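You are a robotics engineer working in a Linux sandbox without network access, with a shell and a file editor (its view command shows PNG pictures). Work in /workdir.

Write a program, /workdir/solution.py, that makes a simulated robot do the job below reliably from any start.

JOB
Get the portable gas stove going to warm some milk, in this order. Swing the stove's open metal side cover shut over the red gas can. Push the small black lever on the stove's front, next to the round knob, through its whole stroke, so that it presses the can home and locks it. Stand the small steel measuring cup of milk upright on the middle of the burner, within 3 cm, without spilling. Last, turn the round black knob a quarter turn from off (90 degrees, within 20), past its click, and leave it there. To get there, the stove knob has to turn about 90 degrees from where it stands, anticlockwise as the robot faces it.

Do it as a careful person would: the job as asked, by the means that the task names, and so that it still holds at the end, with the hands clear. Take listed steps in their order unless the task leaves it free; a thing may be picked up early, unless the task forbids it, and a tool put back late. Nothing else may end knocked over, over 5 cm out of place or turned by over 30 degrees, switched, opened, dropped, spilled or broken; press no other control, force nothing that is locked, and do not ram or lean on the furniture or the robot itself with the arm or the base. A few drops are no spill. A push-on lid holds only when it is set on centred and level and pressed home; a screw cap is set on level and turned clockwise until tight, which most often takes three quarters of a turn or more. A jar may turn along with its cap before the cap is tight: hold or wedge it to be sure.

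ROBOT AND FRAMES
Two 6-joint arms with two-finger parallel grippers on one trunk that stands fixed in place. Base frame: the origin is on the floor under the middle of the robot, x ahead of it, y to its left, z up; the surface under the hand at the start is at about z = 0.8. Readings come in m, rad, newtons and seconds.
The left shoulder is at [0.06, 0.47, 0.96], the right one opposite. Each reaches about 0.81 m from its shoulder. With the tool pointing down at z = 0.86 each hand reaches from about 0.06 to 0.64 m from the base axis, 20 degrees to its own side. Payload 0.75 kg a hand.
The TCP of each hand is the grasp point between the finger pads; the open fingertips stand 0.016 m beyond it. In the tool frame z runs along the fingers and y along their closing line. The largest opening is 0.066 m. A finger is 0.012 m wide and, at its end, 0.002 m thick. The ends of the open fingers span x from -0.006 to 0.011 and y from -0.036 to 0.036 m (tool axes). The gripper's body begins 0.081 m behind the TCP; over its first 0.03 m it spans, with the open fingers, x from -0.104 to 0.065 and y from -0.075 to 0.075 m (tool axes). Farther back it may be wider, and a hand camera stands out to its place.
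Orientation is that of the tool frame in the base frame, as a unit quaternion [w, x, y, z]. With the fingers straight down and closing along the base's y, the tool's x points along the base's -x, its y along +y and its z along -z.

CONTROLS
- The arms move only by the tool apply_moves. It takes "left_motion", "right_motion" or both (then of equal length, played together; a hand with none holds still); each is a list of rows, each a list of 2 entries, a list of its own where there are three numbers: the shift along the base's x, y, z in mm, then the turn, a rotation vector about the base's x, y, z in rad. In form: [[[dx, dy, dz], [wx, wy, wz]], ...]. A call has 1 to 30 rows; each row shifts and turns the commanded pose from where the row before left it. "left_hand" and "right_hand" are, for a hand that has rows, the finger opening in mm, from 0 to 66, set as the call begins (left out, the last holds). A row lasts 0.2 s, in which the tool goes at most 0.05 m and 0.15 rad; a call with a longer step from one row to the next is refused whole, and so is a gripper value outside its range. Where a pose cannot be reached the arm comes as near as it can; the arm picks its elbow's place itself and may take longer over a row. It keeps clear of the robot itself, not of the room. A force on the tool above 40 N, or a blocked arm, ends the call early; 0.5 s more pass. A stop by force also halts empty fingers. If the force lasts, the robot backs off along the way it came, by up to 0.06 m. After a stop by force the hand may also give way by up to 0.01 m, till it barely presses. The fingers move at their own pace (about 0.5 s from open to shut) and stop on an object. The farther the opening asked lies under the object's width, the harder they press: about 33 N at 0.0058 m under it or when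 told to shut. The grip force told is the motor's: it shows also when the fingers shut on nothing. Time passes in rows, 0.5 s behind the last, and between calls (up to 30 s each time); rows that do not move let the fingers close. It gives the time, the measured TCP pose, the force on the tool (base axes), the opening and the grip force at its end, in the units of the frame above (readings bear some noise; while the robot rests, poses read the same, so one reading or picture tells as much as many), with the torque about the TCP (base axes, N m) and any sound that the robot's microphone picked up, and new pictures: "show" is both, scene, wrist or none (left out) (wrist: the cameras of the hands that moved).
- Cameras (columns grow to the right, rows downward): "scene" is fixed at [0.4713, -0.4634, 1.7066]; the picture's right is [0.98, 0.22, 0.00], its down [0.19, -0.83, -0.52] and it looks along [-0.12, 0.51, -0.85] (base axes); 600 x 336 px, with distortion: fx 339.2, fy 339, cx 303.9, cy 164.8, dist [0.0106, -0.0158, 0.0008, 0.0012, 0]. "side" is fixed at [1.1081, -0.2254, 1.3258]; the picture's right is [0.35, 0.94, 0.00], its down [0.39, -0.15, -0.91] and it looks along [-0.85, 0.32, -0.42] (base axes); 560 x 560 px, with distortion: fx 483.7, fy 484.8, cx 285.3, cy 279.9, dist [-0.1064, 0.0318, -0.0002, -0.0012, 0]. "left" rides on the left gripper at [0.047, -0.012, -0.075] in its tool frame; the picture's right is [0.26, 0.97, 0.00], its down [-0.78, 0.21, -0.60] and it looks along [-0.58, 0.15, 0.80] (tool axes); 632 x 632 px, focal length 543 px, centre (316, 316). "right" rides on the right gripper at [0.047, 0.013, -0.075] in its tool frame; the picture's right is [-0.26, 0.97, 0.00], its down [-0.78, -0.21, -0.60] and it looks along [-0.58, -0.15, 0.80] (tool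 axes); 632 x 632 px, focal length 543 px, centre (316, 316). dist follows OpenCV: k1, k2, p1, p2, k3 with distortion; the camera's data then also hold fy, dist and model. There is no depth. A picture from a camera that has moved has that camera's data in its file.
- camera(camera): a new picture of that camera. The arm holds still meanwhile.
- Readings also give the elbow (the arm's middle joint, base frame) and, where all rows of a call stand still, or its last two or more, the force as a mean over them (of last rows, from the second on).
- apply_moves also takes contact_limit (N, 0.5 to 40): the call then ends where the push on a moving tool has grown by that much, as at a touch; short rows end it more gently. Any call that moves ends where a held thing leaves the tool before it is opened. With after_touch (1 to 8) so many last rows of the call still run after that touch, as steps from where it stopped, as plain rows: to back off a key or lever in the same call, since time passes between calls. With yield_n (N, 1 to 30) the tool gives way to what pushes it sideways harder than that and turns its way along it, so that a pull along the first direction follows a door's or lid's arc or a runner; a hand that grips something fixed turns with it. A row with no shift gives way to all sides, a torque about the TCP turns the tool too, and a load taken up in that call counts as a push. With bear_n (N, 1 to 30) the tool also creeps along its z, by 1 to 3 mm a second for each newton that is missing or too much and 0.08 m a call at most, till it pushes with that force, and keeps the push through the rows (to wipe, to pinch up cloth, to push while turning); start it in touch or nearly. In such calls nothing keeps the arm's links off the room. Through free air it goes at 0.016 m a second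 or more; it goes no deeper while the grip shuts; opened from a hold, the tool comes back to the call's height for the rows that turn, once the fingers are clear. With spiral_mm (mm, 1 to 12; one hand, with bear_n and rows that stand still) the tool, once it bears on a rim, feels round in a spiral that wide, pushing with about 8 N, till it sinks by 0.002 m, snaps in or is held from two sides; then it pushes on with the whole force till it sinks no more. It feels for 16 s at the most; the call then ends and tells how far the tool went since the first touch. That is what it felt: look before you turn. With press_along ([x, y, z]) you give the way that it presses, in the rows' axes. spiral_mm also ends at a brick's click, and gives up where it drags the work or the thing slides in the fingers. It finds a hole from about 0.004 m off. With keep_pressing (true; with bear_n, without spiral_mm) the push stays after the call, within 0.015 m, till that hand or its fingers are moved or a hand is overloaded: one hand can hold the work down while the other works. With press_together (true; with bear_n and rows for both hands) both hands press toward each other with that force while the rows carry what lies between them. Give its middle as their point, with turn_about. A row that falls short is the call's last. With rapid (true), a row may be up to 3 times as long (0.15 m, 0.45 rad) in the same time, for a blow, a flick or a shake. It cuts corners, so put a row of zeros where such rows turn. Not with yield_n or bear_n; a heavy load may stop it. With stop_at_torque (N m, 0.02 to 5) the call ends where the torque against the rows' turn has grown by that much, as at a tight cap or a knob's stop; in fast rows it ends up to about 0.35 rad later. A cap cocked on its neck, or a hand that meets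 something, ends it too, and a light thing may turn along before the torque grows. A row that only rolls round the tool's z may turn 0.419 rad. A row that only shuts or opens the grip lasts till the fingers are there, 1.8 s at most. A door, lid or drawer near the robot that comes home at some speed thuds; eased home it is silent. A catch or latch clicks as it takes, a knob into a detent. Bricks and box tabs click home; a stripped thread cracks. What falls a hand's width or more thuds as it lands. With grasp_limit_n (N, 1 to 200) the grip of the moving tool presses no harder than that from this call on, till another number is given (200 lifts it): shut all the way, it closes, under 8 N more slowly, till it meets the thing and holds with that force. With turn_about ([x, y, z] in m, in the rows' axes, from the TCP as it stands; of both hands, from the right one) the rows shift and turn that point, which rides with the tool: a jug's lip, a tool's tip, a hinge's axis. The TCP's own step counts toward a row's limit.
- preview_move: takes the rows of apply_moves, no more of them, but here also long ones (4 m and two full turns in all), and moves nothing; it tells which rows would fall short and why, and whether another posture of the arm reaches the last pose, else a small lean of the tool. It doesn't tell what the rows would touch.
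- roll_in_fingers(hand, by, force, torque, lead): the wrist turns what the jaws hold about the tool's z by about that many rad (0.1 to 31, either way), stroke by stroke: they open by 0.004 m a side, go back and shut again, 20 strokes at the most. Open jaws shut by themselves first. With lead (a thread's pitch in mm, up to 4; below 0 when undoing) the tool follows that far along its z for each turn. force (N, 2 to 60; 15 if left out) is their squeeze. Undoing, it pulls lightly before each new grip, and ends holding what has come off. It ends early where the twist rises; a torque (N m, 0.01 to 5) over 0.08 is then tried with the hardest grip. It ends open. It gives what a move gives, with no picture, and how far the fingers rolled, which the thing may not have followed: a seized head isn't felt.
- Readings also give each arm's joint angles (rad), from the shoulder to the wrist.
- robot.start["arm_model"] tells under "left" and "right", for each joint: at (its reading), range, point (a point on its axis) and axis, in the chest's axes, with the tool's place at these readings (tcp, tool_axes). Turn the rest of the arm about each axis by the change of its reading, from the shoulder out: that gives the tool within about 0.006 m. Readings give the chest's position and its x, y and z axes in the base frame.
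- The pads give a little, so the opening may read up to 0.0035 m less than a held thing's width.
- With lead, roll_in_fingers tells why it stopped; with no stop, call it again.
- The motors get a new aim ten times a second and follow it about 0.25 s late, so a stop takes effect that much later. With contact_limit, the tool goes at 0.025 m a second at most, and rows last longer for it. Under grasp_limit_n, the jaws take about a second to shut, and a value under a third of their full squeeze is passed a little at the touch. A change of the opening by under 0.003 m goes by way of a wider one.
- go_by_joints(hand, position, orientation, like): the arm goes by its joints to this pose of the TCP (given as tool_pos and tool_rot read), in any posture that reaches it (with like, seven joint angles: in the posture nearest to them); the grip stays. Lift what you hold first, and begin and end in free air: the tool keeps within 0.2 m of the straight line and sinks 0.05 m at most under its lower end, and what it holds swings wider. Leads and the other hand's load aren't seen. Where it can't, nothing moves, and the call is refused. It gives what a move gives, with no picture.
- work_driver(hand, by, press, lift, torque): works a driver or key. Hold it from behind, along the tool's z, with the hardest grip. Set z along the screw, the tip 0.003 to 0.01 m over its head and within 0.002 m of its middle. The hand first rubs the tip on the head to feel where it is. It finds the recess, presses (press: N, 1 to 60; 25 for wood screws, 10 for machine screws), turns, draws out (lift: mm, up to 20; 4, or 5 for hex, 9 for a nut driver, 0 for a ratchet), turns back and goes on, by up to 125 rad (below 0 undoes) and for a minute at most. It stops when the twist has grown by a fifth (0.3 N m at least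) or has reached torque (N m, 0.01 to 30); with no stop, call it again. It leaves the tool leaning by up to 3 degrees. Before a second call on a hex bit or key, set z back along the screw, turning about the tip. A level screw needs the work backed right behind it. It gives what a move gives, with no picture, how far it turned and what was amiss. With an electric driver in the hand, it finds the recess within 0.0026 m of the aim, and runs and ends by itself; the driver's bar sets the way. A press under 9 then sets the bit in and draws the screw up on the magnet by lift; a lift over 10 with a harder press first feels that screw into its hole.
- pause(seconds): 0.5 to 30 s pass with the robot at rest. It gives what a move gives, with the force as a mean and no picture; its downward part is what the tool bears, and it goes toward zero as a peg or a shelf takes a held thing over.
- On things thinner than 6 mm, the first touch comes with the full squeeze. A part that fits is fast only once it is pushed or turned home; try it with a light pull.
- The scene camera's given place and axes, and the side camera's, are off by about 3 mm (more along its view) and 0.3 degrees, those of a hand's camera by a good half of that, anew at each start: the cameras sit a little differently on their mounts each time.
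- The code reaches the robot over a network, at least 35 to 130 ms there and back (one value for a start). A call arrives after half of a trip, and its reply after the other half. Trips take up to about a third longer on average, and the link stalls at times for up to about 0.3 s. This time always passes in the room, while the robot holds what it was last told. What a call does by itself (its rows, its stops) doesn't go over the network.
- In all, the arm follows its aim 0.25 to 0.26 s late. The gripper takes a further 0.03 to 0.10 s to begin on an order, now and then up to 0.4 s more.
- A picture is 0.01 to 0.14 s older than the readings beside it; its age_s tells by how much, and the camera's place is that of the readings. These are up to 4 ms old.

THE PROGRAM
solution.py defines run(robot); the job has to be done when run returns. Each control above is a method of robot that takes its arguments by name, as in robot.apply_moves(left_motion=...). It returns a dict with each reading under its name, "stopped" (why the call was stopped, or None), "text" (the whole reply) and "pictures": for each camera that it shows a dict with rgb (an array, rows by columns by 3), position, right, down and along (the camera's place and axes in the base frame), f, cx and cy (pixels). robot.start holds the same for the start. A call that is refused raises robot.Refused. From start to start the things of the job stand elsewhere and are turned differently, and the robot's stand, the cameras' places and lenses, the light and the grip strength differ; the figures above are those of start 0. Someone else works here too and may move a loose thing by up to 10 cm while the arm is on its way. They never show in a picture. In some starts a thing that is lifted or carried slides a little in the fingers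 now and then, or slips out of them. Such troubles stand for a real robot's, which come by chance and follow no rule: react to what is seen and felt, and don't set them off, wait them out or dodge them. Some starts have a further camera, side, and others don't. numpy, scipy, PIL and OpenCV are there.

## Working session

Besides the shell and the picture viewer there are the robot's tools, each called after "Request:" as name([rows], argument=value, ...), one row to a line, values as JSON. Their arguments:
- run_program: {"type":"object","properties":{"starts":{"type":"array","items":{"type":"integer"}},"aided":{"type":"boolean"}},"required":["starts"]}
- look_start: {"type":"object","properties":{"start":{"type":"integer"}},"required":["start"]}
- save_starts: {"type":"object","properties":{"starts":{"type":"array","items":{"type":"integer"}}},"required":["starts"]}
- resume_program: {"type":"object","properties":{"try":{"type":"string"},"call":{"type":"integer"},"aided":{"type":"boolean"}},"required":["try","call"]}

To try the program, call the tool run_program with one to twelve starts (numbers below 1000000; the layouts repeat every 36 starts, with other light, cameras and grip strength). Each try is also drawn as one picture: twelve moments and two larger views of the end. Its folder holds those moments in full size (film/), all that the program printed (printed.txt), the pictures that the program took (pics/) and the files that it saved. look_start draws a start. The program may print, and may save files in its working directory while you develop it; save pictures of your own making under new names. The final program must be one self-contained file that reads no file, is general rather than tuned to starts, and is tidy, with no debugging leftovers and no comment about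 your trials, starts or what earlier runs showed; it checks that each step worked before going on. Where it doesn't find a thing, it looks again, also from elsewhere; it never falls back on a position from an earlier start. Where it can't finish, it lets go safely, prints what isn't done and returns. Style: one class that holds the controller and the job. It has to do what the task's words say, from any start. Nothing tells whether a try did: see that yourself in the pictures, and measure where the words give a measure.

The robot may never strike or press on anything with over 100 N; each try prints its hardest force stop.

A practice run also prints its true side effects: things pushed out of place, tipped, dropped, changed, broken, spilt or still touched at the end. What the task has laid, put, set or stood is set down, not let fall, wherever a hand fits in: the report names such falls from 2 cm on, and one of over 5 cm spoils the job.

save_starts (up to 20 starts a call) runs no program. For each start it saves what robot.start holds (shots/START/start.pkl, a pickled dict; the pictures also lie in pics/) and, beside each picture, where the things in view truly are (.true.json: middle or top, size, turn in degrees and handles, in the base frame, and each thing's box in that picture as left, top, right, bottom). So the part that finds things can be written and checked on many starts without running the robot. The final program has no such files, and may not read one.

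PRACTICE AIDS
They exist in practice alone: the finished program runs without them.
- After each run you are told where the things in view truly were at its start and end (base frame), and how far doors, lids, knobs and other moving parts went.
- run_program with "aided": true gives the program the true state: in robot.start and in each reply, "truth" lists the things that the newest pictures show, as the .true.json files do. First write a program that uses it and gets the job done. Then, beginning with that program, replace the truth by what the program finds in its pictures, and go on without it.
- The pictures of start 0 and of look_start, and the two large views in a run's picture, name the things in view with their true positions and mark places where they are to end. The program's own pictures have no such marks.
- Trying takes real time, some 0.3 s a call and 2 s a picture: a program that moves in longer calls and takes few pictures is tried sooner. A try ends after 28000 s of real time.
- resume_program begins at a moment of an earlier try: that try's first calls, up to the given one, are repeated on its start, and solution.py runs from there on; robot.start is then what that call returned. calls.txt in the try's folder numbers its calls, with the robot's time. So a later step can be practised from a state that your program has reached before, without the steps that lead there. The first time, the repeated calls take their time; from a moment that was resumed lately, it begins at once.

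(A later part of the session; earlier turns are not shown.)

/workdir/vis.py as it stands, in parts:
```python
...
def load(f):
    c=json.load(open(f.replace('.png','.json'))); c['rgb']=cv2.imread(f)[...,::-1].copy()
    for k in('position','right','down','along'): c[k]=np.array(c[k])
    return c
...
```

Request:
run_program(starts=[216,217,218,219,220,221,222,223,224,225,226,227])

```text
start 216: the program ran to its end; ended at 232 s after 175 calls; force stops 0; side effects: none; picture: runs/018_start216/film.png
truly, at the start (base frame, m): gas can cover middle [0.557, 0.215, 0.929], turned to 108.0 degrees (shut 0.0, open 108.0); gas can lever middle [0.434, 0.217, 0.854], slid to 0.0001 (shut 0.0, open 0.024); measuring cup middle [0.453, -0.219, 0.826], turned -90.0 degrees; stove burner top [0.559, 0.291, 0.894], turned -90.0 degrees; stove knob middle [0.426, 0.149, 0.84], turned to 0.0 degrees (shut 0.0, open 170.0); portable gas stove middle [0.55, 0.25, 0.852], turned -90.0 degrees; butane can middle [0.561, 0.147, 0.844], turned -90.0 degrees; can pusher middle [0.632, 0.159, 0.835], slid to 0.0 (shut 0.0, open 0.006); cutlery drawer middle [0.463, 0.325, 0.702], slid to 0.0 (shut 0.0, open 0.33); utensil drawer middle [0.463, -0.134, 0.702], slid to 0.0 (shut 0.0, open 0.33)
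truly, at the end (base frame, m): gas can cover middle [0.556, 0.141, 0.867], turned to -0.0 degrees (shut 0.0, open 108.0); gas can lever middle [0.434, 0.219, 0.83], slid to 0.0238 (shut 0.0, open 0.024); measuring cup middle [0.549, 0.249, 0.911], turned -108.0 degrees; stove burner top [0.559, 0.293, 0.894], turned -90.0 degrees; stove knob middle [0.425, 0.152, 0.84], turned to 88.4 degrees (shut 0.0, open 170.0); portable gas stove middle [0.55, 0.251, 0.852], turned -90.0 degrees; kitchen timer dial middle [0.575, -0.575, 0.848], turned to 0.0 degrees (shut 0.0, open 355.0); cutlery drawer middle [0.463, 0.325, 0.702], slid to 0.0 (shut 0.0, open 0.33); kitchen timer middle [0.575, -0.575, 0.817], turned -80.0 degrees
truly, parts that move: gas can cover turns from 0 (shut) to 108 (open) degrees: 108 at the start, -0 to 108 on the way, -0 at the end; gas can lever slides from 0 (shut) to 24 (open) mm: 0.1 at the start, -0 to 24 on the way, 23.8 at the end; stove knob turns from 0 (shut) to 170 (open) degrees: 0 at the start, 0 to 88.5 on the way, 88.4 at the end; can pusher slides from 0 (shut) to 6 (open) mm: 0 at the start, 0 to 0 on the way, 0 at the end; cutlery drawer slides from 0 (shut) to 330 (open) mm: 0 at the start, 0 to 0 on the way, 0 at the end; utensil drawer slides from 0 (shut) to 330 (open) mm: 0 at the start, 0 to 0 on the way, 0 at the end; kitchen timer dial turns from 0 (shut) to 355 (open) degrees: 0 at the start, 0 to 0 on the way, 0 at the end; linen drawer slides from 0 (shut) to 330 (open) mm: 0 at the start, 0 to 0 on the way, 0 at the end
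Done: the stove is on, with the cup on its burner.

start 217: the program ran to its end; ended at 204 s after 148 calls; force stops 0; side effects: none; picture: runs/018_start217/film.png
truly, at the start (base frame, m): gas can cover middle [0.608, 0.215, 0.929], turned to 108.0 degrees (shut 0.0, open 108.0); gas can lever middle [0.484, 0.217, 0.854], slid to 0.0001 (shut 0.0, open 0.024); measuring cup middle [0.421, -0.174, 0.826], turned -90.0 degrees; stove burner top [0.609, 0.291, 0.894], turned -90.0 degrees; stove knob middle [0.476, 0.149, 0.84], turned to 0.0 degrees (shut 0.0, open 170.0); portable gas stove middle [0.6, 0.25, 0.852], turned -90.0 degrees; butane can middle [0.611, 0.147, 0.844], turned -90.0 degrees; cutlery drawer middle [0.513, 0.325, 0.702], slid to 0.0 (shut 0.0, open 0.33); can pusher middle [0.682, 0.159, 0.835], slid to 0.0 (shut 0.0, open 0.006); utensil drawer middle [0.513, -0.134, 0.702], slid to 0.0 (shut 0.0, open 0.33)
truly, at the end (base frame, m): gas can cover middle [0.609, 0.138, 0.867], turned to -0.0 degrees (shut 0.0, open 108.0); gas can lever middle [0.485, 0.214, 0.83], slid to 0.0238 (shut 0.0, open 0.024); measuring cup middle [0.61, 0.245, 0.911], turned -90.0 degrees; stove burner top [0.609, 0.29, 0.894], turned -90.0 degrees; stove knob middle [0.477, 0.147, 0.84], turned to 94.5 degrees (shut 0.0, open 170.0); portable gas stove middle [0.6, 0.249, 0.852], turned -90.0 degrees
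truly, parts that move: gas can cover turns from 0 (shut) to 108 (open) degrees: 108 at the start, -0 to 108 on the way, -0 at the end; gas can lever slides from 0 (shut) to 24 (open) mm: 0.1 at the start, 0.1 to 24 on the way, 23.8 at the end; stove knob turns from 0 (shut) to 170 (open) degrees: 0 at the start, 0 to 94.5 on the way, 94.5 at the end; cutlery drawer slides from 0 (shut) to 330 (open) mm: 0 at the start, 0 to 0 on the way, 0 at the end; can pusher slides from 0 (shut) to 6 (open) mm: 0 at the start, 0 to 6 on the way, 6 at the end; utensil drawer slides from 0 (shut) to 330 (open) mm: 0 at the start, 0 to 0 on the way, 0 at the end
Done: the stove is on, with the cup on its burner.

start 218: the program ran to its end; ended at 228 s after 175 calls; force stops 0; side effects: spilled 28 ml or g; something was spilt; picture: runs/018_start218/film.png
truly, at the start (base frame, m): gas can cover middle [0.507, 0.215, 0.929], turned to 108.0 degrees (shut 0.0, open 108.0); gas can lever middle [0.384, 0.217, 0.854], slid to 0.0001 (shut 0.0, open 0.024); measuring cup middle [0.331, -0.065, 0.826], turned -90.0 degrees; stove burner top [0.509, 0.291, 0.894], turned -90.0 degrees; stove knob middle [0.376, 0.149, 0.84], turned to 0.0 degrees (shut 0.0, open 170.0); portable gas stove middle [0.5, 0.25, 0.852], turned -90.0 degrees; butane can middle [0.511, 0.147, 0.844], turned -90.0 degrees; can pusher middle [0.582, 0.159, 0.835], slid to 0.0 (shut 0.0, open 0.006); cutlery drawer middle [0.413, 0.325, 0.702], slid to 0.0 (shut 0.0, open 0.33); utensil drawer middle [0.413, -0.134, 0.702], slid to 0.0 (shut 0.0, open 0.33)
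truly, at the end (base frame, m): gas can cover middle [0.506, 0.142, 0.867], turned to -0.0 degrees (shut 0.0, open 108.0); gas can lever middle [0.384, 0.22, 0.83], slid to 0.0238 (shut 0.0, open 0.024); measuring cup middle [0.526, 0.248, 0.911], turned -71.0 degrees; stove burner top [0.509, 0.293, 0.894], turned -91.0 degrees; stove knob middle [0.375, 0.153, 0.84], turned to 93.4 degrees (shut 0.0, open 170.0); portable gas stove middle [0.5, 0.252, 0.852], turned -91.0 degrees; kitchen timer dial middle [0.525, -0.575, 0.848], turned to 0.0 degrees (shut 0.0, open 355.0); cutlery drawer middle [0.413, 0.325, 0.702], slid to 0.0 (shut 0.0, open 0.33); kitchen timer middle [0.525, -0.575, 0.817], turned -80.0 degrees; butane can middle [0.505, 0.149, 0.844], turned -91.0 degrees
truly, parts that move: gas can cover turns from 0 (shut) to 108 (open) degrees: 108 at the start, -0 to 108 on the way, -0 at the end; gas can lever slides from 0 (shut) to 24 (open) mm: 0.1 at the start, 0.1 to 24 on the way, 23.8 at the end; stove knob turns from 0 (shut) to 170 (open) degrees: 0 at the start, 0 to 93.4 on the way, 93.4 at the end; can pusher slides from 0 (shut) to 6 (open) mm: 0 at the start, 0 to 6 on the way, 6 at the end; cutlery drawer slides from 0 (shut) to 330 (open) mm: 0 at the start, 0 to 0 on the way, 0 at the end; utensil drawer slides from 0 (shut) to 330 (open) mm: 0 at the start, 0 to 0 on the way, 0 at the end; kitchen timer dial turns from 0 (shut) to 355 (open) degrees: 0 at the start, 0 to 0 on the way, 0 at the end
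Setback: the left hand was stopped: stopped in row 1 (left hand): the held thing left the tool; the commanded pose is now the measured one
Setback: the left hand was stopped: stopped in row 1 (left hand): the held thing left the tool; the commanded pose is now the measured one
Done: the stove is on, with the cup on its burner.

start 219: the program ran to its end; ended at 170 s after 125 calls; force stops 0; side effects: none; picture: runs/018_start219/film.png
truly, at the start (base frame, m): gas can cover middle [0.557, 0.265, 0.929], turned to 108.0 degrees (shut 0.0, open 108.0); gas can lever middle [0.434, 0.267, 0.854], slid to 0.0001 (shut 0.0, open 0.024); measuring cup middle [0.472, 0.037, 0.826], turned -90.0 degrees; stove burner top [0.559, 0.341, 0.894], turned -90.0 degrees; stove knob middle [0.426, 0.199, 0.84], turned to 0.0 degrees (shut 0.0, open 170.0); kitchen timer dial middle [0.575, -0.525, 0.848], turned to 0.0 degrees (shut 0.0, open 355.0); kitchen timer middle [0.575, -0.525, 0.817], turned -80.0 degrees; portable gas stove middle [0.55, 0.3, 0.852], turned -90.0 degrees; butane can middle [0.561, 0.197, 0.844], turned -90.0 degrees; kitchen scale middle [0.67, -0.69, 0.809], turned -90.0 degrees; salt shaker middle [0.77, -0.495, 0.844], turned -90.0 degrees; chopping board middle [0.68, -0.249, 0.802], turned -90.0 degrees; can pusher middle [0.632, 0.209, 0.835], slid to 0.0 (shut 0.0, open 0.006)
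truly, at the end (base frame, m): gas can cover middle [0.559, 0.19, 0.867], turned to -0.0 degrees (shut 0.0, open 108.0); gas can lever middle [0.436, 0.266, 0.83], slid to 0.0238 (shut 0.0, open 0.024); measuring cup middle [0.552, 0.3, 0.911], turned -98.0 degrees; stove burner top [0.56, 0.342, 0.894], turned -90.0 degrees; stove knob middle [0.428, 0.199, 0.84], turned to 98.6 degrees (shut 0.0, open 170.0); portable gas stove middle [0.551, 0.3, 0.852], turned -90.0 degrees; kitchen timer dial middle [0.575, -0.525, 0.848], turned to 0.0 degrees (shut 0.0, open 355.0); kitchen timer middle [0.575, -0.525, 0.817], turned -80.0 degrees; butane can middle [0.558, 0.198, 0.844], turned -90.0 degrees; linen drawer middle [0.463, -0.543, 0.702], slid to 0.0 (shut 0.0, open 0.33)
truly, parts that move: gas can cover turns from 0 (shut) to 108 (open) degrees: 108 at the start, -0 to 108 on the way, -0 at the end; gas can lever slides from 0 (shut) to 24 (open) mm: 0.1 at the start, 0.1 to 24 on the way, 23.8 at the end; stove knob turns from 0 (shut) to 170 (open) degrees: 0 at the start, 0 to 98.6 on the way, 98.6 at the end; kitchen timer dial turns from 0 (shut) to 355 (open) degrees: 0 at the start, 0 to 0 on the way, 0 at the end; can pusher slides from 0 (shut) to 6 (open) mm: 0 at the start, 0 to 6 on the way, 6 at the end; linen drawer slides from 0 (shut) to 330 (open) mm: 0 at the start, 0 to 0 on the way, 0 at the end
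Done: the stove is on, with the cup on its burner.

start 220: the program ran to its end; ended at 200 s after 138 calls; force stops 0; side effects: none; picture: runs/018_start220/film.png
truly, at the start (base frame, m): gas can cover middle [0.507, 0.215, 0.929], turned to 108.0 degrees (shut 0.0, open 108.0); gas can lever middle [0.384, 0.217, 0.854], slid to 0.0001 (shut 0.0, open 0.024); measuring cup middle [0.446, -0.105, 0.826], turned -90.0 degrees; stove burner top [0.509, 0.291, 0.894], turned -90.0 degrees; stove knob middle [0.376, 0.149, 0.84], turned to 0.0 degrees (shut 0.0, open 170.0); portable gas stove middle [0.5, 0.25, 0.852], turned -90.0 degrees; butane can middle [0.511, 0.147, 0.844], turned -90.0 degrees; cutlery drawer middle [0.413, 0.325, 0.702], slid to 0.0 (shut 0.0, open 0.33); can pusher middle [0.582, 0.159, 0.835], slid to 0.0 (shut 0.0, open 0.006); utensil drawer middle [0.413, -0.134, 0.702], slid to 0.0 (shut 0.0, open 0.33)
truly, at the end (base frame, m): gas can cover middle [0.504, 0.144, 0.867], turned to -0.0 degrees (shut 0.0, open 108.0); gas can lever middle [0.383, 0.225, 0.83], slid to 0.0238 (shut 0.0, open 0.024); measuring cup middle [0.51, 0.253, 0.911], turned -91.0 degrees; stove knob middle [0.373, 0.158, 0.84], turned to 93.0 degrees (shut 0.0, open 170.0); portable gas stove middle [0.499, 0.255, 0.852], turned -92.0 degrees; kitchen timer dial middle [0.525, -0.575, 0.848], turned to 0.0 degrees (shut 0.0, open 355.0); cutlery drawer middle [0.413, 0.325, 0.702], slid to 0.0 (shut 0.0, open 0.33); kitchen timer middle [0.525, -0.575, 0.817], turned -80.0 degrees; butane can middle [0.503, 0.152, 0.844], turned -92.0 degrees; linen drawer middle [0.413, -0.593, 0.702], slid to 0.0 (shut 0.0, open 0.33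)
truly, parts that move: gas can cover turns from 0 (shut) to 108 (open) degrees: 108 at the start, -0 to 108 on the way, -0 at the end; gas can lever slides from 0 (shut) to 24 (open) mm: 0.1 at the start, 0 to 24 on the way, 23.8 at the end; stove knob turns from 0 (shut) to 170 (open) degrees: 0 at the start, 0 to 93 on the way, 93 at the end; cutlery drawer slides from 0 (shut) to 330 (open) mm: 0 at the start, 0 to 0 on the way, 0 at the end; can pusher slides from 0 (shut) to 6 (open) mm: 0 at the start, 0 to 6 on the way, 5.9 at the end; utensil drawer slides from 0 (shut) to 330 (open) mm: 0 at the start, 0 to 0 on the way, 0 at the end; kitchen timer dial turns from 0 (shut) to 355 (open) degrees: 0 at the start, 0 to 0 on the way, 0 at the end; linen drawer slides from 0 (shut) to 330 (open) mm: 0 at the start, 0 to 0 on the way, 0 at the end
Done: the stove is on, with the cup on its burner.

start 221: the program ran to its end; ended at 173 s after 121 calls; force stops 0; side effects: none; picture: runs/018_start221/film.png
truly, at the start (base frame, m): gas can cover middle [0.507, 0.265, 0.929], turned to 108.0 degrees (shut 0.0, open 108.0); gas can lever middle [0.384, 0.267, 0.854], slid to 0.0001 (shut 0.0, open 0.024); measuring cup middle [0.431, -0.081, 0.826], turned -90.0 degrees; stove burner top [0.509, 0.341, 0.894], turned -90.0 degrees; stove knob middle [0.376, 0.199, 0.84], turned to 0.0 degrees (shut 0.0, open 170.0); portable gas stove middle [0.5, 0.3, 0.852], turned -90.0 degrees; butane can middle [0.511, 0.197, 0.844], turned -90.0 degrees; can pusher middle [0.582, 0.209, 0.835], slid to 0.0 (shut 0.0, open 0.006)
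truly, at the end (base frame, m): gas can cover middle [0.506, 0.191, 0.867], turned to -0.0 degrees (shut 0.0, open 108.0); gas can lever middle [0.384, 0.269, 0.83], slid to 0.0238 (shut 0.0, open 0.024); measuring cup middle [0.51, 0.297, 0.911], turned -91.0 degrees; stove burner top [0.509, 0.343, 0.894], turned -90.0 degrees; stove knob middle [0.375, 0.202, 0.84], turned to 92.8 degrees (shut 0.0, open 170.0); portable gas stove middle [0.5, 0.301, 0.852], turned -90.0 degrees; kitchen timer dial middle [0.525, -0.525, 0.848], turned to 0.0 degrees (shut 0.0, open 355.0); kitchen timer middle [0.525, -0.525, 0.817], turned -80.0 degrees; butane can middle [0.505, 0.199, 0.844], turned -90.0 degrees; linen drawer middle [0.413, -0.543, 0.702], slid to 0.0 (shut 0.0, open 0.33)
truly, parts that move: gas can cover turns from 0 (shut) to 108 (open) degrees: 108 at the start, -0 to 108 on the way, -0 at the end; gas can lever slides from 0 (shut) to 24 (open) mm: 0.1 at the start, -0 to 24 on the way, 23.8 at the end; stove knob turns from 0 (shut) to 170 (open) degrees: 0 at the start, 0 to 92.8 on the way, 92.8 at the end; can pusher slides from 0 (shut) to 6 (open) mm: 0 at the start, 0 to 6 on the way, 6 at the end; kitchen timer dial turns from 0 (shut) to 355 (open) degrees: 0 at the start, 0 to 0 on the way, 0 at the end; linen drawer slides from 0 (shut) to 330 (open) mm: 0 at the start, 0 to 0 on the way, 0 at the end
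Done: the stove is on, with the cup on its burner.

start 222: the program ran to its end; ended at 151 s after 105 calls; force stops 0; side effects: none; picture: runs/018_start222/film.png
truly, at the start (base frame, m): gas can cover middle [0.558, 0.215, 0.929], turned to 108.0 degrees (shut 0.0, open 108.0); gas can lever middle [0.434, 0.217, 0.854], slid to 0.0001 (shut 0.0, open 0.024); measuring cup middle [0.347, -0.121, 0.826], turned -90.0 degrees; stove burner top [0.559, 0.291, 0.894], turned -90.0 degrees; stove knob middle [0.426, 0.149, 0.84], turned to 0.0 degrees (shut 0.0, open 170.0); portable gas stove middle [0.55, 0.25, 0.852], turned -90.0 degrees; butane can middle [0.561, 0.147, 0.844], turned -90.0 degrees; can pusher middle [0.632, 0.159, 0.835], slid to 0.0 (shut 0.0, open 0.006); cutlery drawer middle [0.463, 0.325, 0.702], slid to 0.0 (shut 0.0, open 0.33); utensil drawer middle [0.463, -0.134, 0.702], slid to 0.0 (shut 0.0, open 0.33)
truly, at the end (base frame, m): gas can cover middle [0.557, 0.14, 0.867], turned to -0.0 degrees (shut 0.0, open 108.0); gas can lever middle [0.434, 0.217, 0.83], slid to 0.0238 (shut 0.0, open 0.024); measuring cup middle [0.56, 0.247, 0.911], turned -92.0 degrees; stove knob middle [0.425, 0.15, 0.84], turned to 95.8 degrees (shut 0.0, open 170.0); portable gas stove middle [0.549, 0.25, 0.852], turned -90.0 degrees; kitchen timer dial middle [0.575, -0.575, 0.848], turned to 0.0 degrees (shut 0.0, open 355.0); cutlery drawer middle [0.463, 0.325, 0.702], slid to 0.0 (shut 0.0, open 0.33); kitchen timer middle [0.575, -0.575, 0.817], turned -80.0 degrees
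truly, parts that move: gas can cover turns from 0 (shut) to 108 (open) degrees: 108 at the start, -0 to 108 on the way, -0 at the end; gas can lever slides from 0 (shut) to 24 (open) mm: 0.1 at the start, 0.1 to 24 on the way, 23.8 at the end; stove knob turns from 0 (shut) to 170 (open) degrees: 0 at the start, 0 to 95.8 on the way, 95.8 at the end; can pusher slides from 0 (shut) to 6 (open) mm: 0 at the start, 0 to 6 on the way, 6 at the end; cutlery drawer slides from 0 (shut) to 330 (open) mm: 0 at the start, 0 to 0 on the way, 0 at the end; utensil drawer slides from 0 (shut) to 330 (open) mm: 0 at the start, 0 to 0 on the way, 0 at the end; kitchen timer dial turns from 0 (shut) to 355 (open) degrees: 0 at the start, 0 to 0 on the way, 0 at the end
Done: the stove is on, with the cup on its burner.

start 223: the program ran to its end; ended at 208 s after 150 calls; force stops 0; side effects: none; picture: runs/018_start223/film.png
truly, at the start (base frame, m): gas can cover middle [0.557, 0.215, 0.929], turned to 108.0 degrees (shut 0.0, open 108.0); gas can lever middle [0.434, 0.217, 0.854], slid to 0.0001 (shut 0.0, open 0.024); measuring cup middle [0.4, -0.049, 0.826], turned -90.0 degrees; stove burner top [0.559, 0.291, 0.894], turned -90.0 degrees; stove knob middle [0.426, 0.149, 0.84], turned to 0.0 degrees (shut 0.0, open 170.0); butane can middle [0.561, 0.147, 0.844], turned -90.0 degrees; utensil drawer middle [0.463, -0.134, 0.702], slid to 0.0 (shut 0.0, open 0.33); portable gas stove middle [0.55, 0.25, 0.852], turned -90.0 degrees
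truly, at the end (base frame, m): gas can cover middle [0.558, 0.14, 0.867], turned to -0.0 degrees (shut 0.0, open 108.0); gas can lever middle [0.435, 0.217, 0.83], slid to 0.0238 (shut 0.0, open 0.024); measuring cup middle [0.563, 0.246, 0.911], turned -86.0 degrees; stove burner top [0.559, 0.292, 0.894], turned -90.0 degrees; stove knob middle [0.426, 0.15, 0.84], turned to 93.2 degrees (shut 0.0, open 170.0); portable gas stove middle [0.55, 0.25, 0.852], turned -90.0 degrees; kitchen timer dial middle [0.575, -0.575, 0.848], turned to 0.0 degrees (shut 0.0, open 355.0); cutlery drawer middle [0.463, 0.325, 0.702], slid to 0.0 (shut 0.0, open 0.33); kitchen timer middle [0.575, -0.575, 0.817], turned -80.0 degrees
truly, parts that move: gas can cover turns from 0 (shut) to 108 (open) degrees: 108 at the start, -0 to 108 on the way, -0 at the end; gas can lever slides from 0 (shut) to 24 (open) mm: 0.1 at the start, 0.1 to 24 on the way, 23.8 at the end; stove knob turns from 0 (shut) to 170 (open) degrees: 0 at the start, 0 to 93.2 on the way, 93.2 at the end; utensil drawer slides from 0 (shut) to 330 (open) mm: 0 at the start, 0 to 0 on the way, 0 at the end; kitchen timer dial turns from 0 (shut) to 355 (open) degrees: 0 at the start, 0 to 0 on the way, 0 at the end; can pusher slides from 0 (shut) to 6 (open) mm: 0 at the start, 0 to 6 on the way, 6 at the end; cutlery drawer slides from 0 (shut) to 330 (open) mm: 0 at the start, 0 to 0 on the way, 0 at the end
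Done: the stove is on, with the cup on its burner.

start 224: the program ran to its end; ended at 166 s after 108 calls; force stops 0; side effects: none; picture: runs/018_start224/film.png
truly, at the start (base frame, m): gas can cover middle [0.557, 0.215, 0.929], turned to 108.0 degrees (shut 0.0, open 108.0); gas can lever middle [0.434, 0.217, 0.854], slid to 0.0001 (shut 0.0, open 0.024); measuring cup middle [0.35, -0.156, 0.826], turned -90.0 degrees; stove burner top [0.559, 0.291, 0.894], turned -90.0 degrees; stove knob middle [0.426, 0.149, 0.84], turned to 0.0 degrees (shut 0.0, open 170.0); portable gas stove middle [0.55, 0.25, 0.852], turned -90.0 degrees; butane can middle [0.561, 0.147, 0.844], turned -90.0 degrees; can pusher middle [0.632, 0.159, 0.835], slid to 0.0 (shut 0.0, open 0.006); utensil drawer middle [0.463, -0.134, 0.702], slid to 0.0 (shut 0.0, open 0.33)
truly, at the end (base frame, m): gas can cover middle [0.556, 0.142, 0.867], turned to -0.0 degrees (shut 0.0, open 108.0); gas can lever middle [0.434, 0.22, 0.83], slid to 0.0238 (shut 0.0, open 0.024); measuring cup middle [0.56, 0.254, 0.911], turned -94.0 degrees; stove burner top [0.559, 0.293, 0.894], turned -91.0 degrees; stove knob middle [0.425, 0.153, 0.84], turned to 92.9 degrees (shut 0.0, open 170.0); portable gas stove middle [0.55, 0.252, 0.852], turned -91.0 degrees; kitchen timer dial middle [0.575, -0.575, 0.848], turned to 0.0 degrees (shut 0.0, open 355.0); kitchen timer middle [0.575, -0.575, 0.817], turned -80.0 degrees
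truly, parts that move: gas can cover turns from 0 (shut) to 108 (open) degrees: 108 at the start, -0 to 108 on the way, -0 at the end; gas can lever slides from 0 (shut) to 24 (open) mm: 0.1 at the start, 0.1 to 24 on the way, 23.8 at the end; stove knob turns from 0 (shut) to 170 (open) degrees: 0 at the start, 0 to 92.9 on the way, 92.9 at the end; can pusher slides from 0 (shut) to 6 (open) mm: 0 at the start, 0 to 6 on the way, 5.9 at the end; utensil drawer slides from 0 (shut) to 330 (open) mm: 0 at the start, 0 to 0 on the way, 0 at the end; kitchen timer dial turns from 0 (shut) to 355 (open) degrees: 0 at the start, 0 to 0 on the way, 0 at the end
Done: the stove is on, with the cup on its burner.

start 225: the program ran to its end; ended at 214 s after 152 calls; force stops 0; side effects: none; picture: runs/018_start225/film.png
truly, at the start (base frame, m): gas can cover middle [0.608, 0.215, 0.929], turned to 108.0 degrees (shut 0.0, open 108.0); gas can lever middle [0.484, 0.217, 0.854], slid to 0.0001 (shut 0.0, open 0.024); measuring cup middle [0.478, -0.124, 0.826], turned -90.0 degrees; stove burner top [0.609, 0.291, 0.894], turned -90.0 degrees; stove knob middle [0.476, 0.149, 0.84], turned to 0.0 degrees (shut 0.0, open 170.0); utensil drawer middle [0.513, -0.134, 0.702], slid to 0.0 (shut 0.0, open 0.33); portable gas stove middle [0.6, 0.25, 0.852], turned -90.0 degrees
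truly, at the end (base frame, m): gas can cover middle [0.608, 0.139, 0.867], turned to -0.0 degrees (shut 0.0, open 108.0); gas can lever middle [0.485, 0.215, 0.83], slid to 0.0238 (shut 0.0, open 0.024); measuring cup middle [0.614, 0.247, 0.911], turned -91.0 degrees; stove burner top [0.609, 0.291, 0.894], turned -90.0 degrees; stove knob middle [0.477, 0.148, 0.84], turned to 89.1 degrees (shut 0.0, open 170.0); portable gas stove middle [0.6, 0.249, 0.852], turned -90.0 degrees
truly, parts that move: gas can cover turns from 0 (shut) to 108 (open) degrees: 108 at the start, -0 to 108 on the way, -0 at the end; gas can lever slides from 0 (shut) to 24 (open) mm: 0.1 at the start, 0.1 to 24 on the way, 23.8 at the end; stove knob turns from 0 (shut) to 170 (open) degrees: 0 at the start, 0 to 89.1 on the way, 89.1 at the end; utensil drawer slides from 0 (shut) to 330 (open) mm: 0 at the start, 0 to 0 on the way, 0 at the end; cutlery drawer slides from 0 (shut) to 330 (open) mm: 0 at the start, 0 to 0 on the way, 0 at the end; can pusher slides from 0 (shut) to 6 (open) mm: 0 at the start, 0 to 0 on the way, 0 at the end
Done: the stove is on, with the cup on its burner.

start 226: the program ran to its end; ended at 203 s after 150 calls; force stops 0; side effects: none; picture: runs/018_start226/film.png
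truly, at the start (base frame, m): gas can cover middle [0.557, 0.215, 0.929], turned to 108.0 degrees (shut 0.0, open 108.0); gas can lever middle [0.434, 0.217, 0.854], slid to 0.0001 (shut 0.0, open 0.024); measuring cup middle [0.364, -0.243, 0.826], turned -90.0 degrees; stove burner top [0.559, 0.291, 0.894], turned -90.0 degrees; stove knob middle [0.426, 0.149, 0.84], turned to 0.0 degrees (shut 0.0, open 170.0); portable gas stove middle [0.55, 0.25, 0.852], turned -90.0 degrees; butane can middle [0.561, 0.147, 0.844], turned -90.0 degrees; can pusher middle [0.632, 0.159, 0.835], slid to 0.0 (shut 0.0, open 0.006); cutlery drawer middle [0.463, 0.325, 0.702], slid to 0.0 (shut 0.0, open 0.33); utensil drawer middle [0.463, -0.134, 0.702], slid to 0.0 (shut 0.0, open 0.33)
truly, at the end (base frame, m): gas can cover middle [0.554, 0.143, 0.867], turned to -0.0 degrees (shut 0.0, open 108.0); gas can lever middle [0.433, 0.222, 0.83], slid to 0.0238 (shut 0.0, open 0.024); measuring cup middle [0.56, 0.246, 0.911], turned -93.0 degrees; stove burner top [0.559, 0.294, 0.894], turned -91.0 degrees; stove knob middle [0.424, 0.155, 0.84], turned to 91.8 degrees (shut 0.0, open 170.0); portable gas stove middle [0.549, 0.253, 0.852], turned -91.0 degrees; kitchen timer dial middle [0.575, -0.575, 0.848], turned to 0.0 degrees (shut 0.0, open 355.0); cutlery drawer middle [0.463, 0.325, 0.702], slid to 0.0 (shut 0.0, open 0.33); kitchen timer middle [0.575, -0.575, 0.817], turned -80.0 degrees
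truly, parts that move: gas can cover turns from 0 (shut) to 108 (open) degrees: 108 at the start, -0 to 108 on the way, -0 at the end; gas can lever slides from 0 (shut) to 24 (open) mm: 0.1 at the start, -0 to 24 on the way, 23.8 at the end; stove knob turns from 0 (shut) to 170 (open) degrees: 0 at the start, 0 to 91.8 on the way, 91.8 at the end; can pusher slides from 0 (shut) to 6 (open) mm: 0 at the start, 0 to 6 on the way, 5.9 at the end; cutlery drawer slides from 0 (shut) to 330 (open) mm: 0 at the start, 0 to 0 on the way, 0 at the end; utensil drawer slides from 0 (shut) to 330 (open) mm: 0 at the start, 0 to 0 on the way, 0 at the end; kitchen timer dial turns from 0 (shut) to 355 (open) degrees: 0 at the start, 0 to 0 on the way, 0 at the end
Done: the stove is on, with the cup on its burner.

start 227: the program ran to its end; ended at 201 s after 142 calls; force stops 0; side effects: none; picture: runs/018_start227/film.png
truly, at the start (base frame, m): gas can cover middle [0.507, 0.215, 0.929], turned to 108.0 degrees (shut 0.0, open 108.0); gas can lever middle [0.384, 0.217, 0.854], slid to 0.0001 (shut 0.0, open 0.024); measuring cup middle [0.398, -0.175, 0.826], turned -90.0 degrees; stove burner top [0.509, 0.291, 0.894], turned -90.0 degrees; stove knob middle [0.376, 0.149, 0.84], turned to 0.0 degrees (shut 0.0, open 170.0); portable gas stove middle [0.5, 0.25, 0.852], turned -90.0 degrees; butane can middle [0.511, 0.147, 0.844], turned -90.0 degrees; can pusher middle [0.582, 0.159, 0.835], slid to 0.0 (shut 0.0, open 0.006)
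truly, at the end (base frame, m): gas can cover middle [0.506, 0.143, 0.867], turned to -0.0 degrees (shut 0.0, open 108.0); gas can lever middle [0.384, 0.222, 0.83], slid to 0.0238 (shut 0.0, open 0.024); measuring cup middle [0.513, 0.251, 0.911], turned -91.0 degrees; stove knob middle [0.375, 0.155, 0.84], turned to 89.7 degrees (shut 0.0, open 170.0); portable gas stove middle [0.5, 0.253, 0.852], turned -91.0 degrees; kitchen timer dial middle [0.525, -0.575, 0.848], turned to 0.0 degrees (shut 0.0, open 355.0); kitchen timer middle [0.525, -0.575, 0.817], turned -80.0 degrees; butane can middle [0.505, 0.15, 0.844], turned -91.0 degrees
truly, parts that move: gas can cover turns from 0 (shut) to 108 (open) degrees: 108 at the start, -0 to 108 on the way, -0 at the end; gas can lever slides from 0 (shut) to 24 (open) mm: 0.1 at the start, 0.1 to 24 on the way, 23.8 at the end; stove knob turns from 0 (shut) to 170 (open) degrees: 0 at the start, 0 to 89.7 on the way, 89.7 at the end; can pusher slides from 0 (shut) to 6 (open) mm: 0 at the start, 0 to 6 on the way, 6 at the end; kitchen timer dial turns from 0 (shut) to 355 (open) degrees: 0 at the start, 0 to 0 on the way, 0 at the end
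Done: the stove is on, with the cup on its burner.
```

View /workdir/runs/018_start218/film.png

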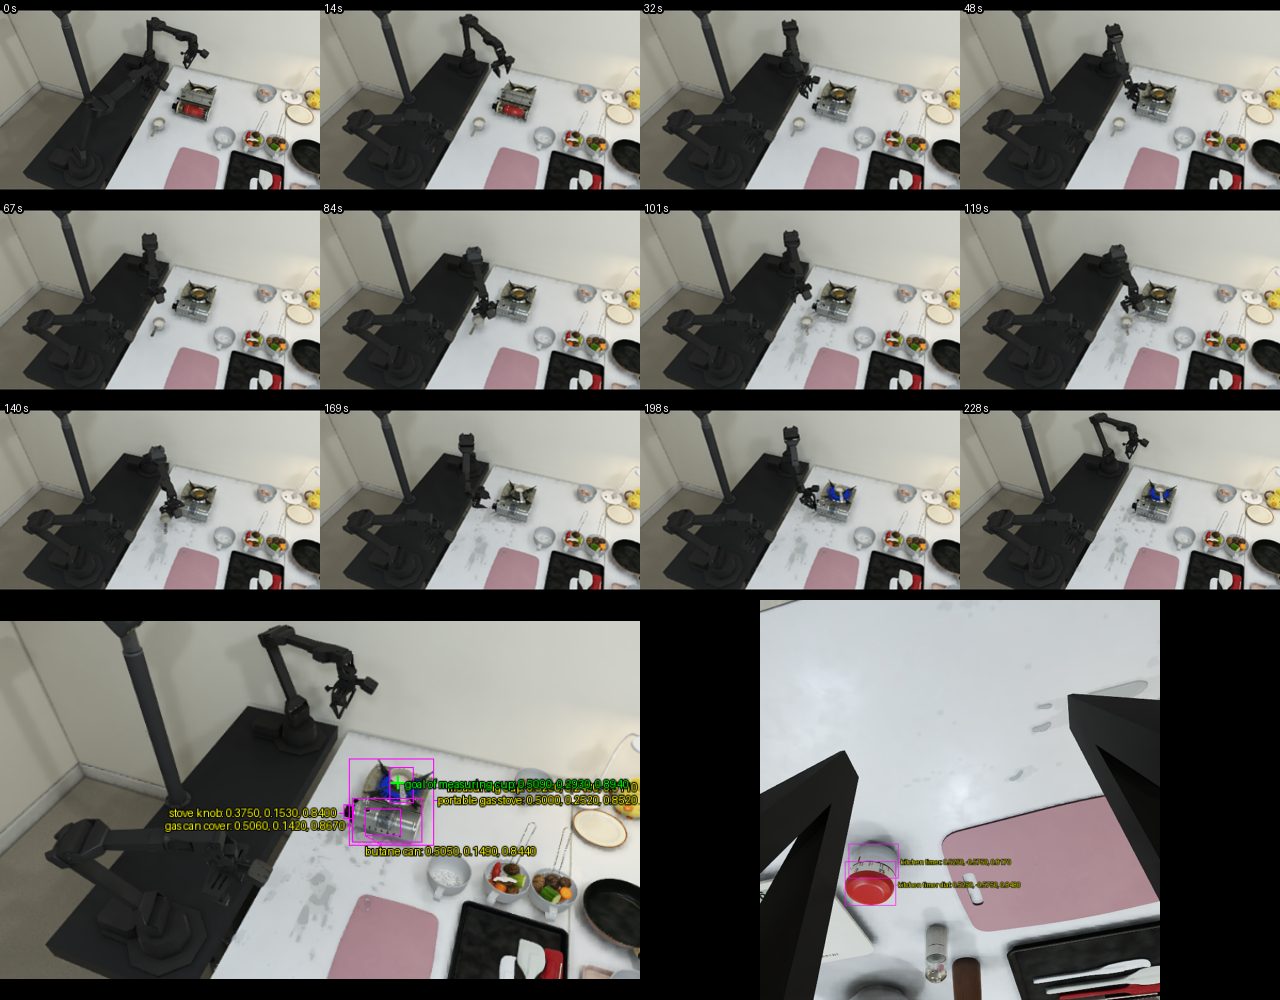

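```bash
cd /workdir && cp solution.py final_v1.py; ls runs/018_start218 runs/018_start218/pics | head -80; sed -n 30,140p runs/018_start218/calls.txt | cut -c1-220
```

```text
runs/018_start218:
calls.txt
film
film.png
pics
printed.txt
solution.py

runs/018_start218/pics:
000_left.json
000_left.png
000_right.json
000_right.png
000_scene.json
000_scene.png
000_side.json
000_side.png
001_scene.json
001_scene.png
007_left.json
007_left.png
011_left.json
011_left.png
022_left.json
022_left.png
027_left.json
027_left.png
031_left.json
031_left.png
046_left.json
046_left.png
048_scene.json
048_scene.png
052_left.json
052_left.png
054_left.json
054_left.png
066_left.json
066_left.png
070_left.json
070_left.png
073_left.json
073_left.png
076_left.json
076_left.png
085_left.json
085_left.png
087_left.json
087_left.png
090_left.json
090_left.png
100_left.json
100_left.png
103_left.json
103_left.png
116_left.json
116_left.png
118_left.json
118_left.png
128_left.json
128_left.png
132_left.json
132_left.png
134_left.json
134_left.png
136_left.json
136_left.png
139_left.json
139_left.png
150_left.json
150_left.png
154_left.json
154_left.png
171_left.json
171_left.png
186_left.json
186_left.png
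202_left.json
202_left.png
30 43.9 s apply_moves
31 45.9 s apply_moves
32 46.7 s apply_moves
33 47.5 s apply_moves
34 48.6 s apply_moves
35 50.4 s apply_moves
36 51.4 s apply_moves
37 52.5 s apply_moves
38 53.3 s apply_moves
39 54.4 s camera
40 67.1 s apply_moves
41 67.9 s apply_moves
42 68.7 s apply_moves
43 70.2 s apply_moves
44 71.0 s apply_moves
45 72.3 s apply_moves
46 73.7 s apply_moves
47 74.6 s apply_moves
48 76.3 s apply_moves
49 77.1 s apply_moves
50 77.9 s apply_moves
51 78.8 s apply_moves
52 79.6 s apply_moves
53 80.6 s apply_moves
54 81.4 s apply_moves
55 82.5 s apply_moves
56 83.5 s apply_moves
57 84.3 s apply_moves
58 86.2 s apply_moves
59 87.0 s apply_moves
60 87.8 s apply_moves
61 89.9 s apply_moves
62 90.7 s apply_moves
63 91.7 s apply_moves
64 93.4 s apply_moves
65 94.4 s apply_moves
66 95.2 s apply_moves
67 96.0 s apply_moves
68 97.5 s apply_moves
69 98.3 s apply_moves
70 99.1 s apply_moves
71 100.1 s apply_moves
72 100.9 s apply_moves
73 102.4 s apply_moves
74 103.2 s apply_moves
75 104.4 s apply_moves
76 105.8 s apply_moves
77 106.7 s apply_moves
78 108.3 s apply_moves
79 109.3 s apply_moves
80 110.1 s apply_moves
81 111.0 s apply_moves
82 112.0 s apply_moves
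83 112.8 s apply_moves
84 113.9 s apply_moves
85 114.9 s apply_moves
86 115.9 s apply_moves
87 117.5 s apply_moves
88 118.5 s apply_moves
89 119.4 s apply_moves
90 120.2 s apply_moves
91 122.0 s apply_moves
92 122.8 s apply_moves
93 123.6 s apply_moves
94 125.2 s apply_moves
95 126.0 s apply_moves
96 126.8 s apply_moves
97 128.3 s apply_moves
98 129.1 s apply_moves
99 130.9 s apply_moves
100 132.3 s apply_moves
101 133.1 s apply_moves
102 134.8 s apply_moves
103 135.6 s apply_moves
104 136.4 s apply_moves
105 137.3 s apply_moves
106 138.3 s apply_moves
107 139.1 s apply_moves
108 140.2 s apply_moves
109 141.0 s apply_moves
110 141.8 s apply_moves
111 143.1 s apply_moves
112 143.9 s apply_moves
113 145.9 s apply_moves
114 146.8 s apply_moves
115 151.2 s apply_moves
116 152.1 s apply_moves
117 153.5 s apply_moves
118 154.4 s apply_moves
119 156.3 s apply_moves
120 157.2 s apply_moves
121 158.2 s apply_moves
122 159.8 s apply_moves
123 160.8 s apply_moves
124 162.5 s apply_moves
125 163.6 s apply_moves
126 164.4 s apply_moves
127 167.8 s apply_moves
128 169.0 s apply_moves
129 169.8 s apply_moves
130 171.5 s apply_moves
131 172.5 s apply_moves
132 173.9 s apply_moves
133 174.7 s apply_moves
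134 175.6 s apply_moves
135 176.4 s apply_moves
136 177.9 s apply_moves
137 180.6 s apply_moves
138 181.4 s apply_moves
139 182.2 s apply_moves
140 183.6 s apply_moves
```

```bash
cd /workdir && python - <<'E'
import cv2,json,numpy as np
ims=[]
for n in (66,70,73,76,85,100,103,116,128,132,134,136):
    p=f'runs/018_start218/pics/{n:03d}_left'; j=json.load(open(p+'.json')); print(n,j.get('position'),j.get('time'))
    im=cv2.resize(cv2.imread(p+'.png'),(316,316),interpolation=cv2.INTER_AREA); cv2.putText(im,str(n),(5,20),0,.7,(0,0,255),2); ims.append(im)
cv2.imwrite('v/m218.png',np.vstack([np.hstack(ims[i:i+4]) for i in (0,4,8)]))
E
```

```text
66 [0.3039, 0.0137, 0.9307] None
70 [0.304, 0.0137, 0.9563] None
73 [0.3446, 0.0824, 0.9563] None
76 [0.3421, 0.0805, 1.0648] None
85 [0.2524, 0.1017, 1.0326] None
100 [0.3469, 0.05, 0.9275] None
103 [0.3477, 0.0497, 0.9484] None
116 [0.2579, 0.0737, 1.0359] None
128 [0.3452, 0.0495, 0.9276] None
132 [0.3452, 0.0497, 0.9521] None
134 [0.3643, 0.0839, 0.9578] None
136 [0.3625, 0.0849, 1.0588] None
```

View /workdir/v/m218.png

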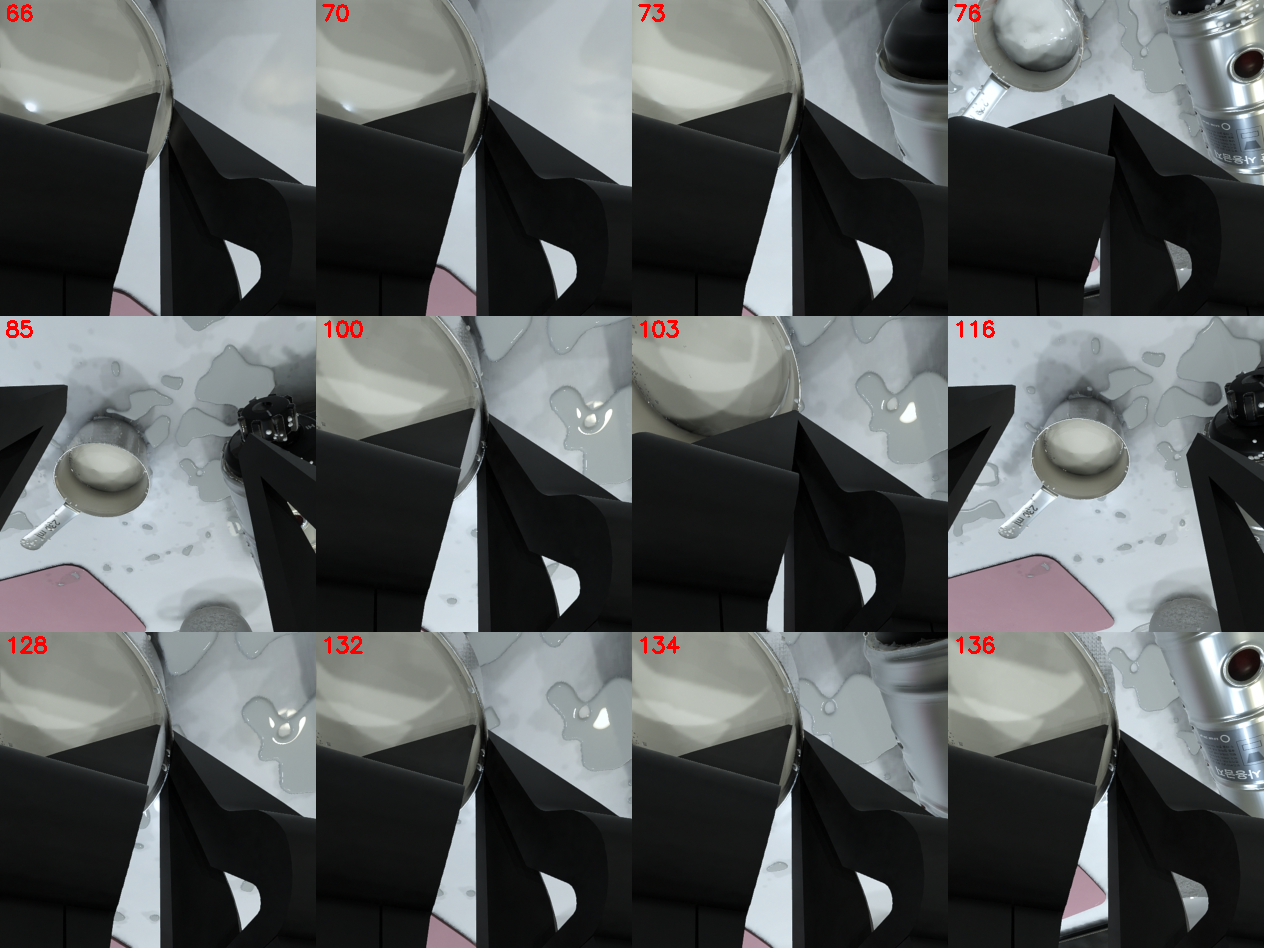

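```bash
cd /workdir && f=$(ls shots/0/pics/*scene*.true.json | head -1); python - "$f" <<'E'
import json,sys
j=json.load(open(sys.argv[1]))
L=j if isinstance(j,list) else j.get('things',j)
if isinstance(j,dict): print({k:v for k,v in j.items() if k!='things'})
for t in L:
    if any(w in str(t.get('name')) for w in ('cup','burner','goal')): print(t)
E
ls runs | head -40 | tr '\n' ' '
```

```text
{'time_s': 0.0}
{'name': 'measuring cup', 'centre': [0.453, -0.219, 0.826], 'size': [0.165, 0.078, 0.052], 'yaw': -90.0, 'tilt': 0, 'foot_top_z': [0.8, 0.852], 'handles': [[0.453, -0.268, 0.85]], 'box': [307, 231, 338, 296]}
{'name': 'stove burner', 'top': [0.559, 0.291, 0.894], 'size': [0.17, 0.17], 'yaw': -90.0}
003_start0 004_start0 005_start0 006_start0 007_start0 008_start19 008_start9 009_start19 009_start9 010_start19 011_start101 011_start102 011_start103 011_start104 011_start105 011_start106 011_start107 011_start108 012_start103 012_start107 013_start109 013_start110 013_start111 013_start112 013_start113 013_start114 013_start115 013_start117 013_start120 013_start122 013_start129 013_start131 014_start110 014_start120 015_start120 016_start120 017_start133 017_start136 017_start137 017_start141 
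```

```bash
cd /workdir && ls runs/018_start227/pics/*left.png | tail -8; python - <<'E'
import cv2,glob,numpy as np
f=sorted(glob.glob('runs/018_start227/pics/*left.png'))
cv2.imwrite('v/m227.png',np.hstack([cv2.resize(cv2.imread(p),(500,500),interpolation=cv2.INTER_AREA) for p in (f[-5],f[-1])]))
E
```

```text
runs/018_start227/pics/097_left.png
runs/018_start227/pics/099_left.png
runs/018_start227/pics/103_left.png
runs/018_start227/pics/115_left.png
runs/018_start227/pics/119_left.png
runs/018_start227/pics/136_left.png
runs/018_start227/pics/153_left.png
runs/018_start227/pics/165_left.png
```

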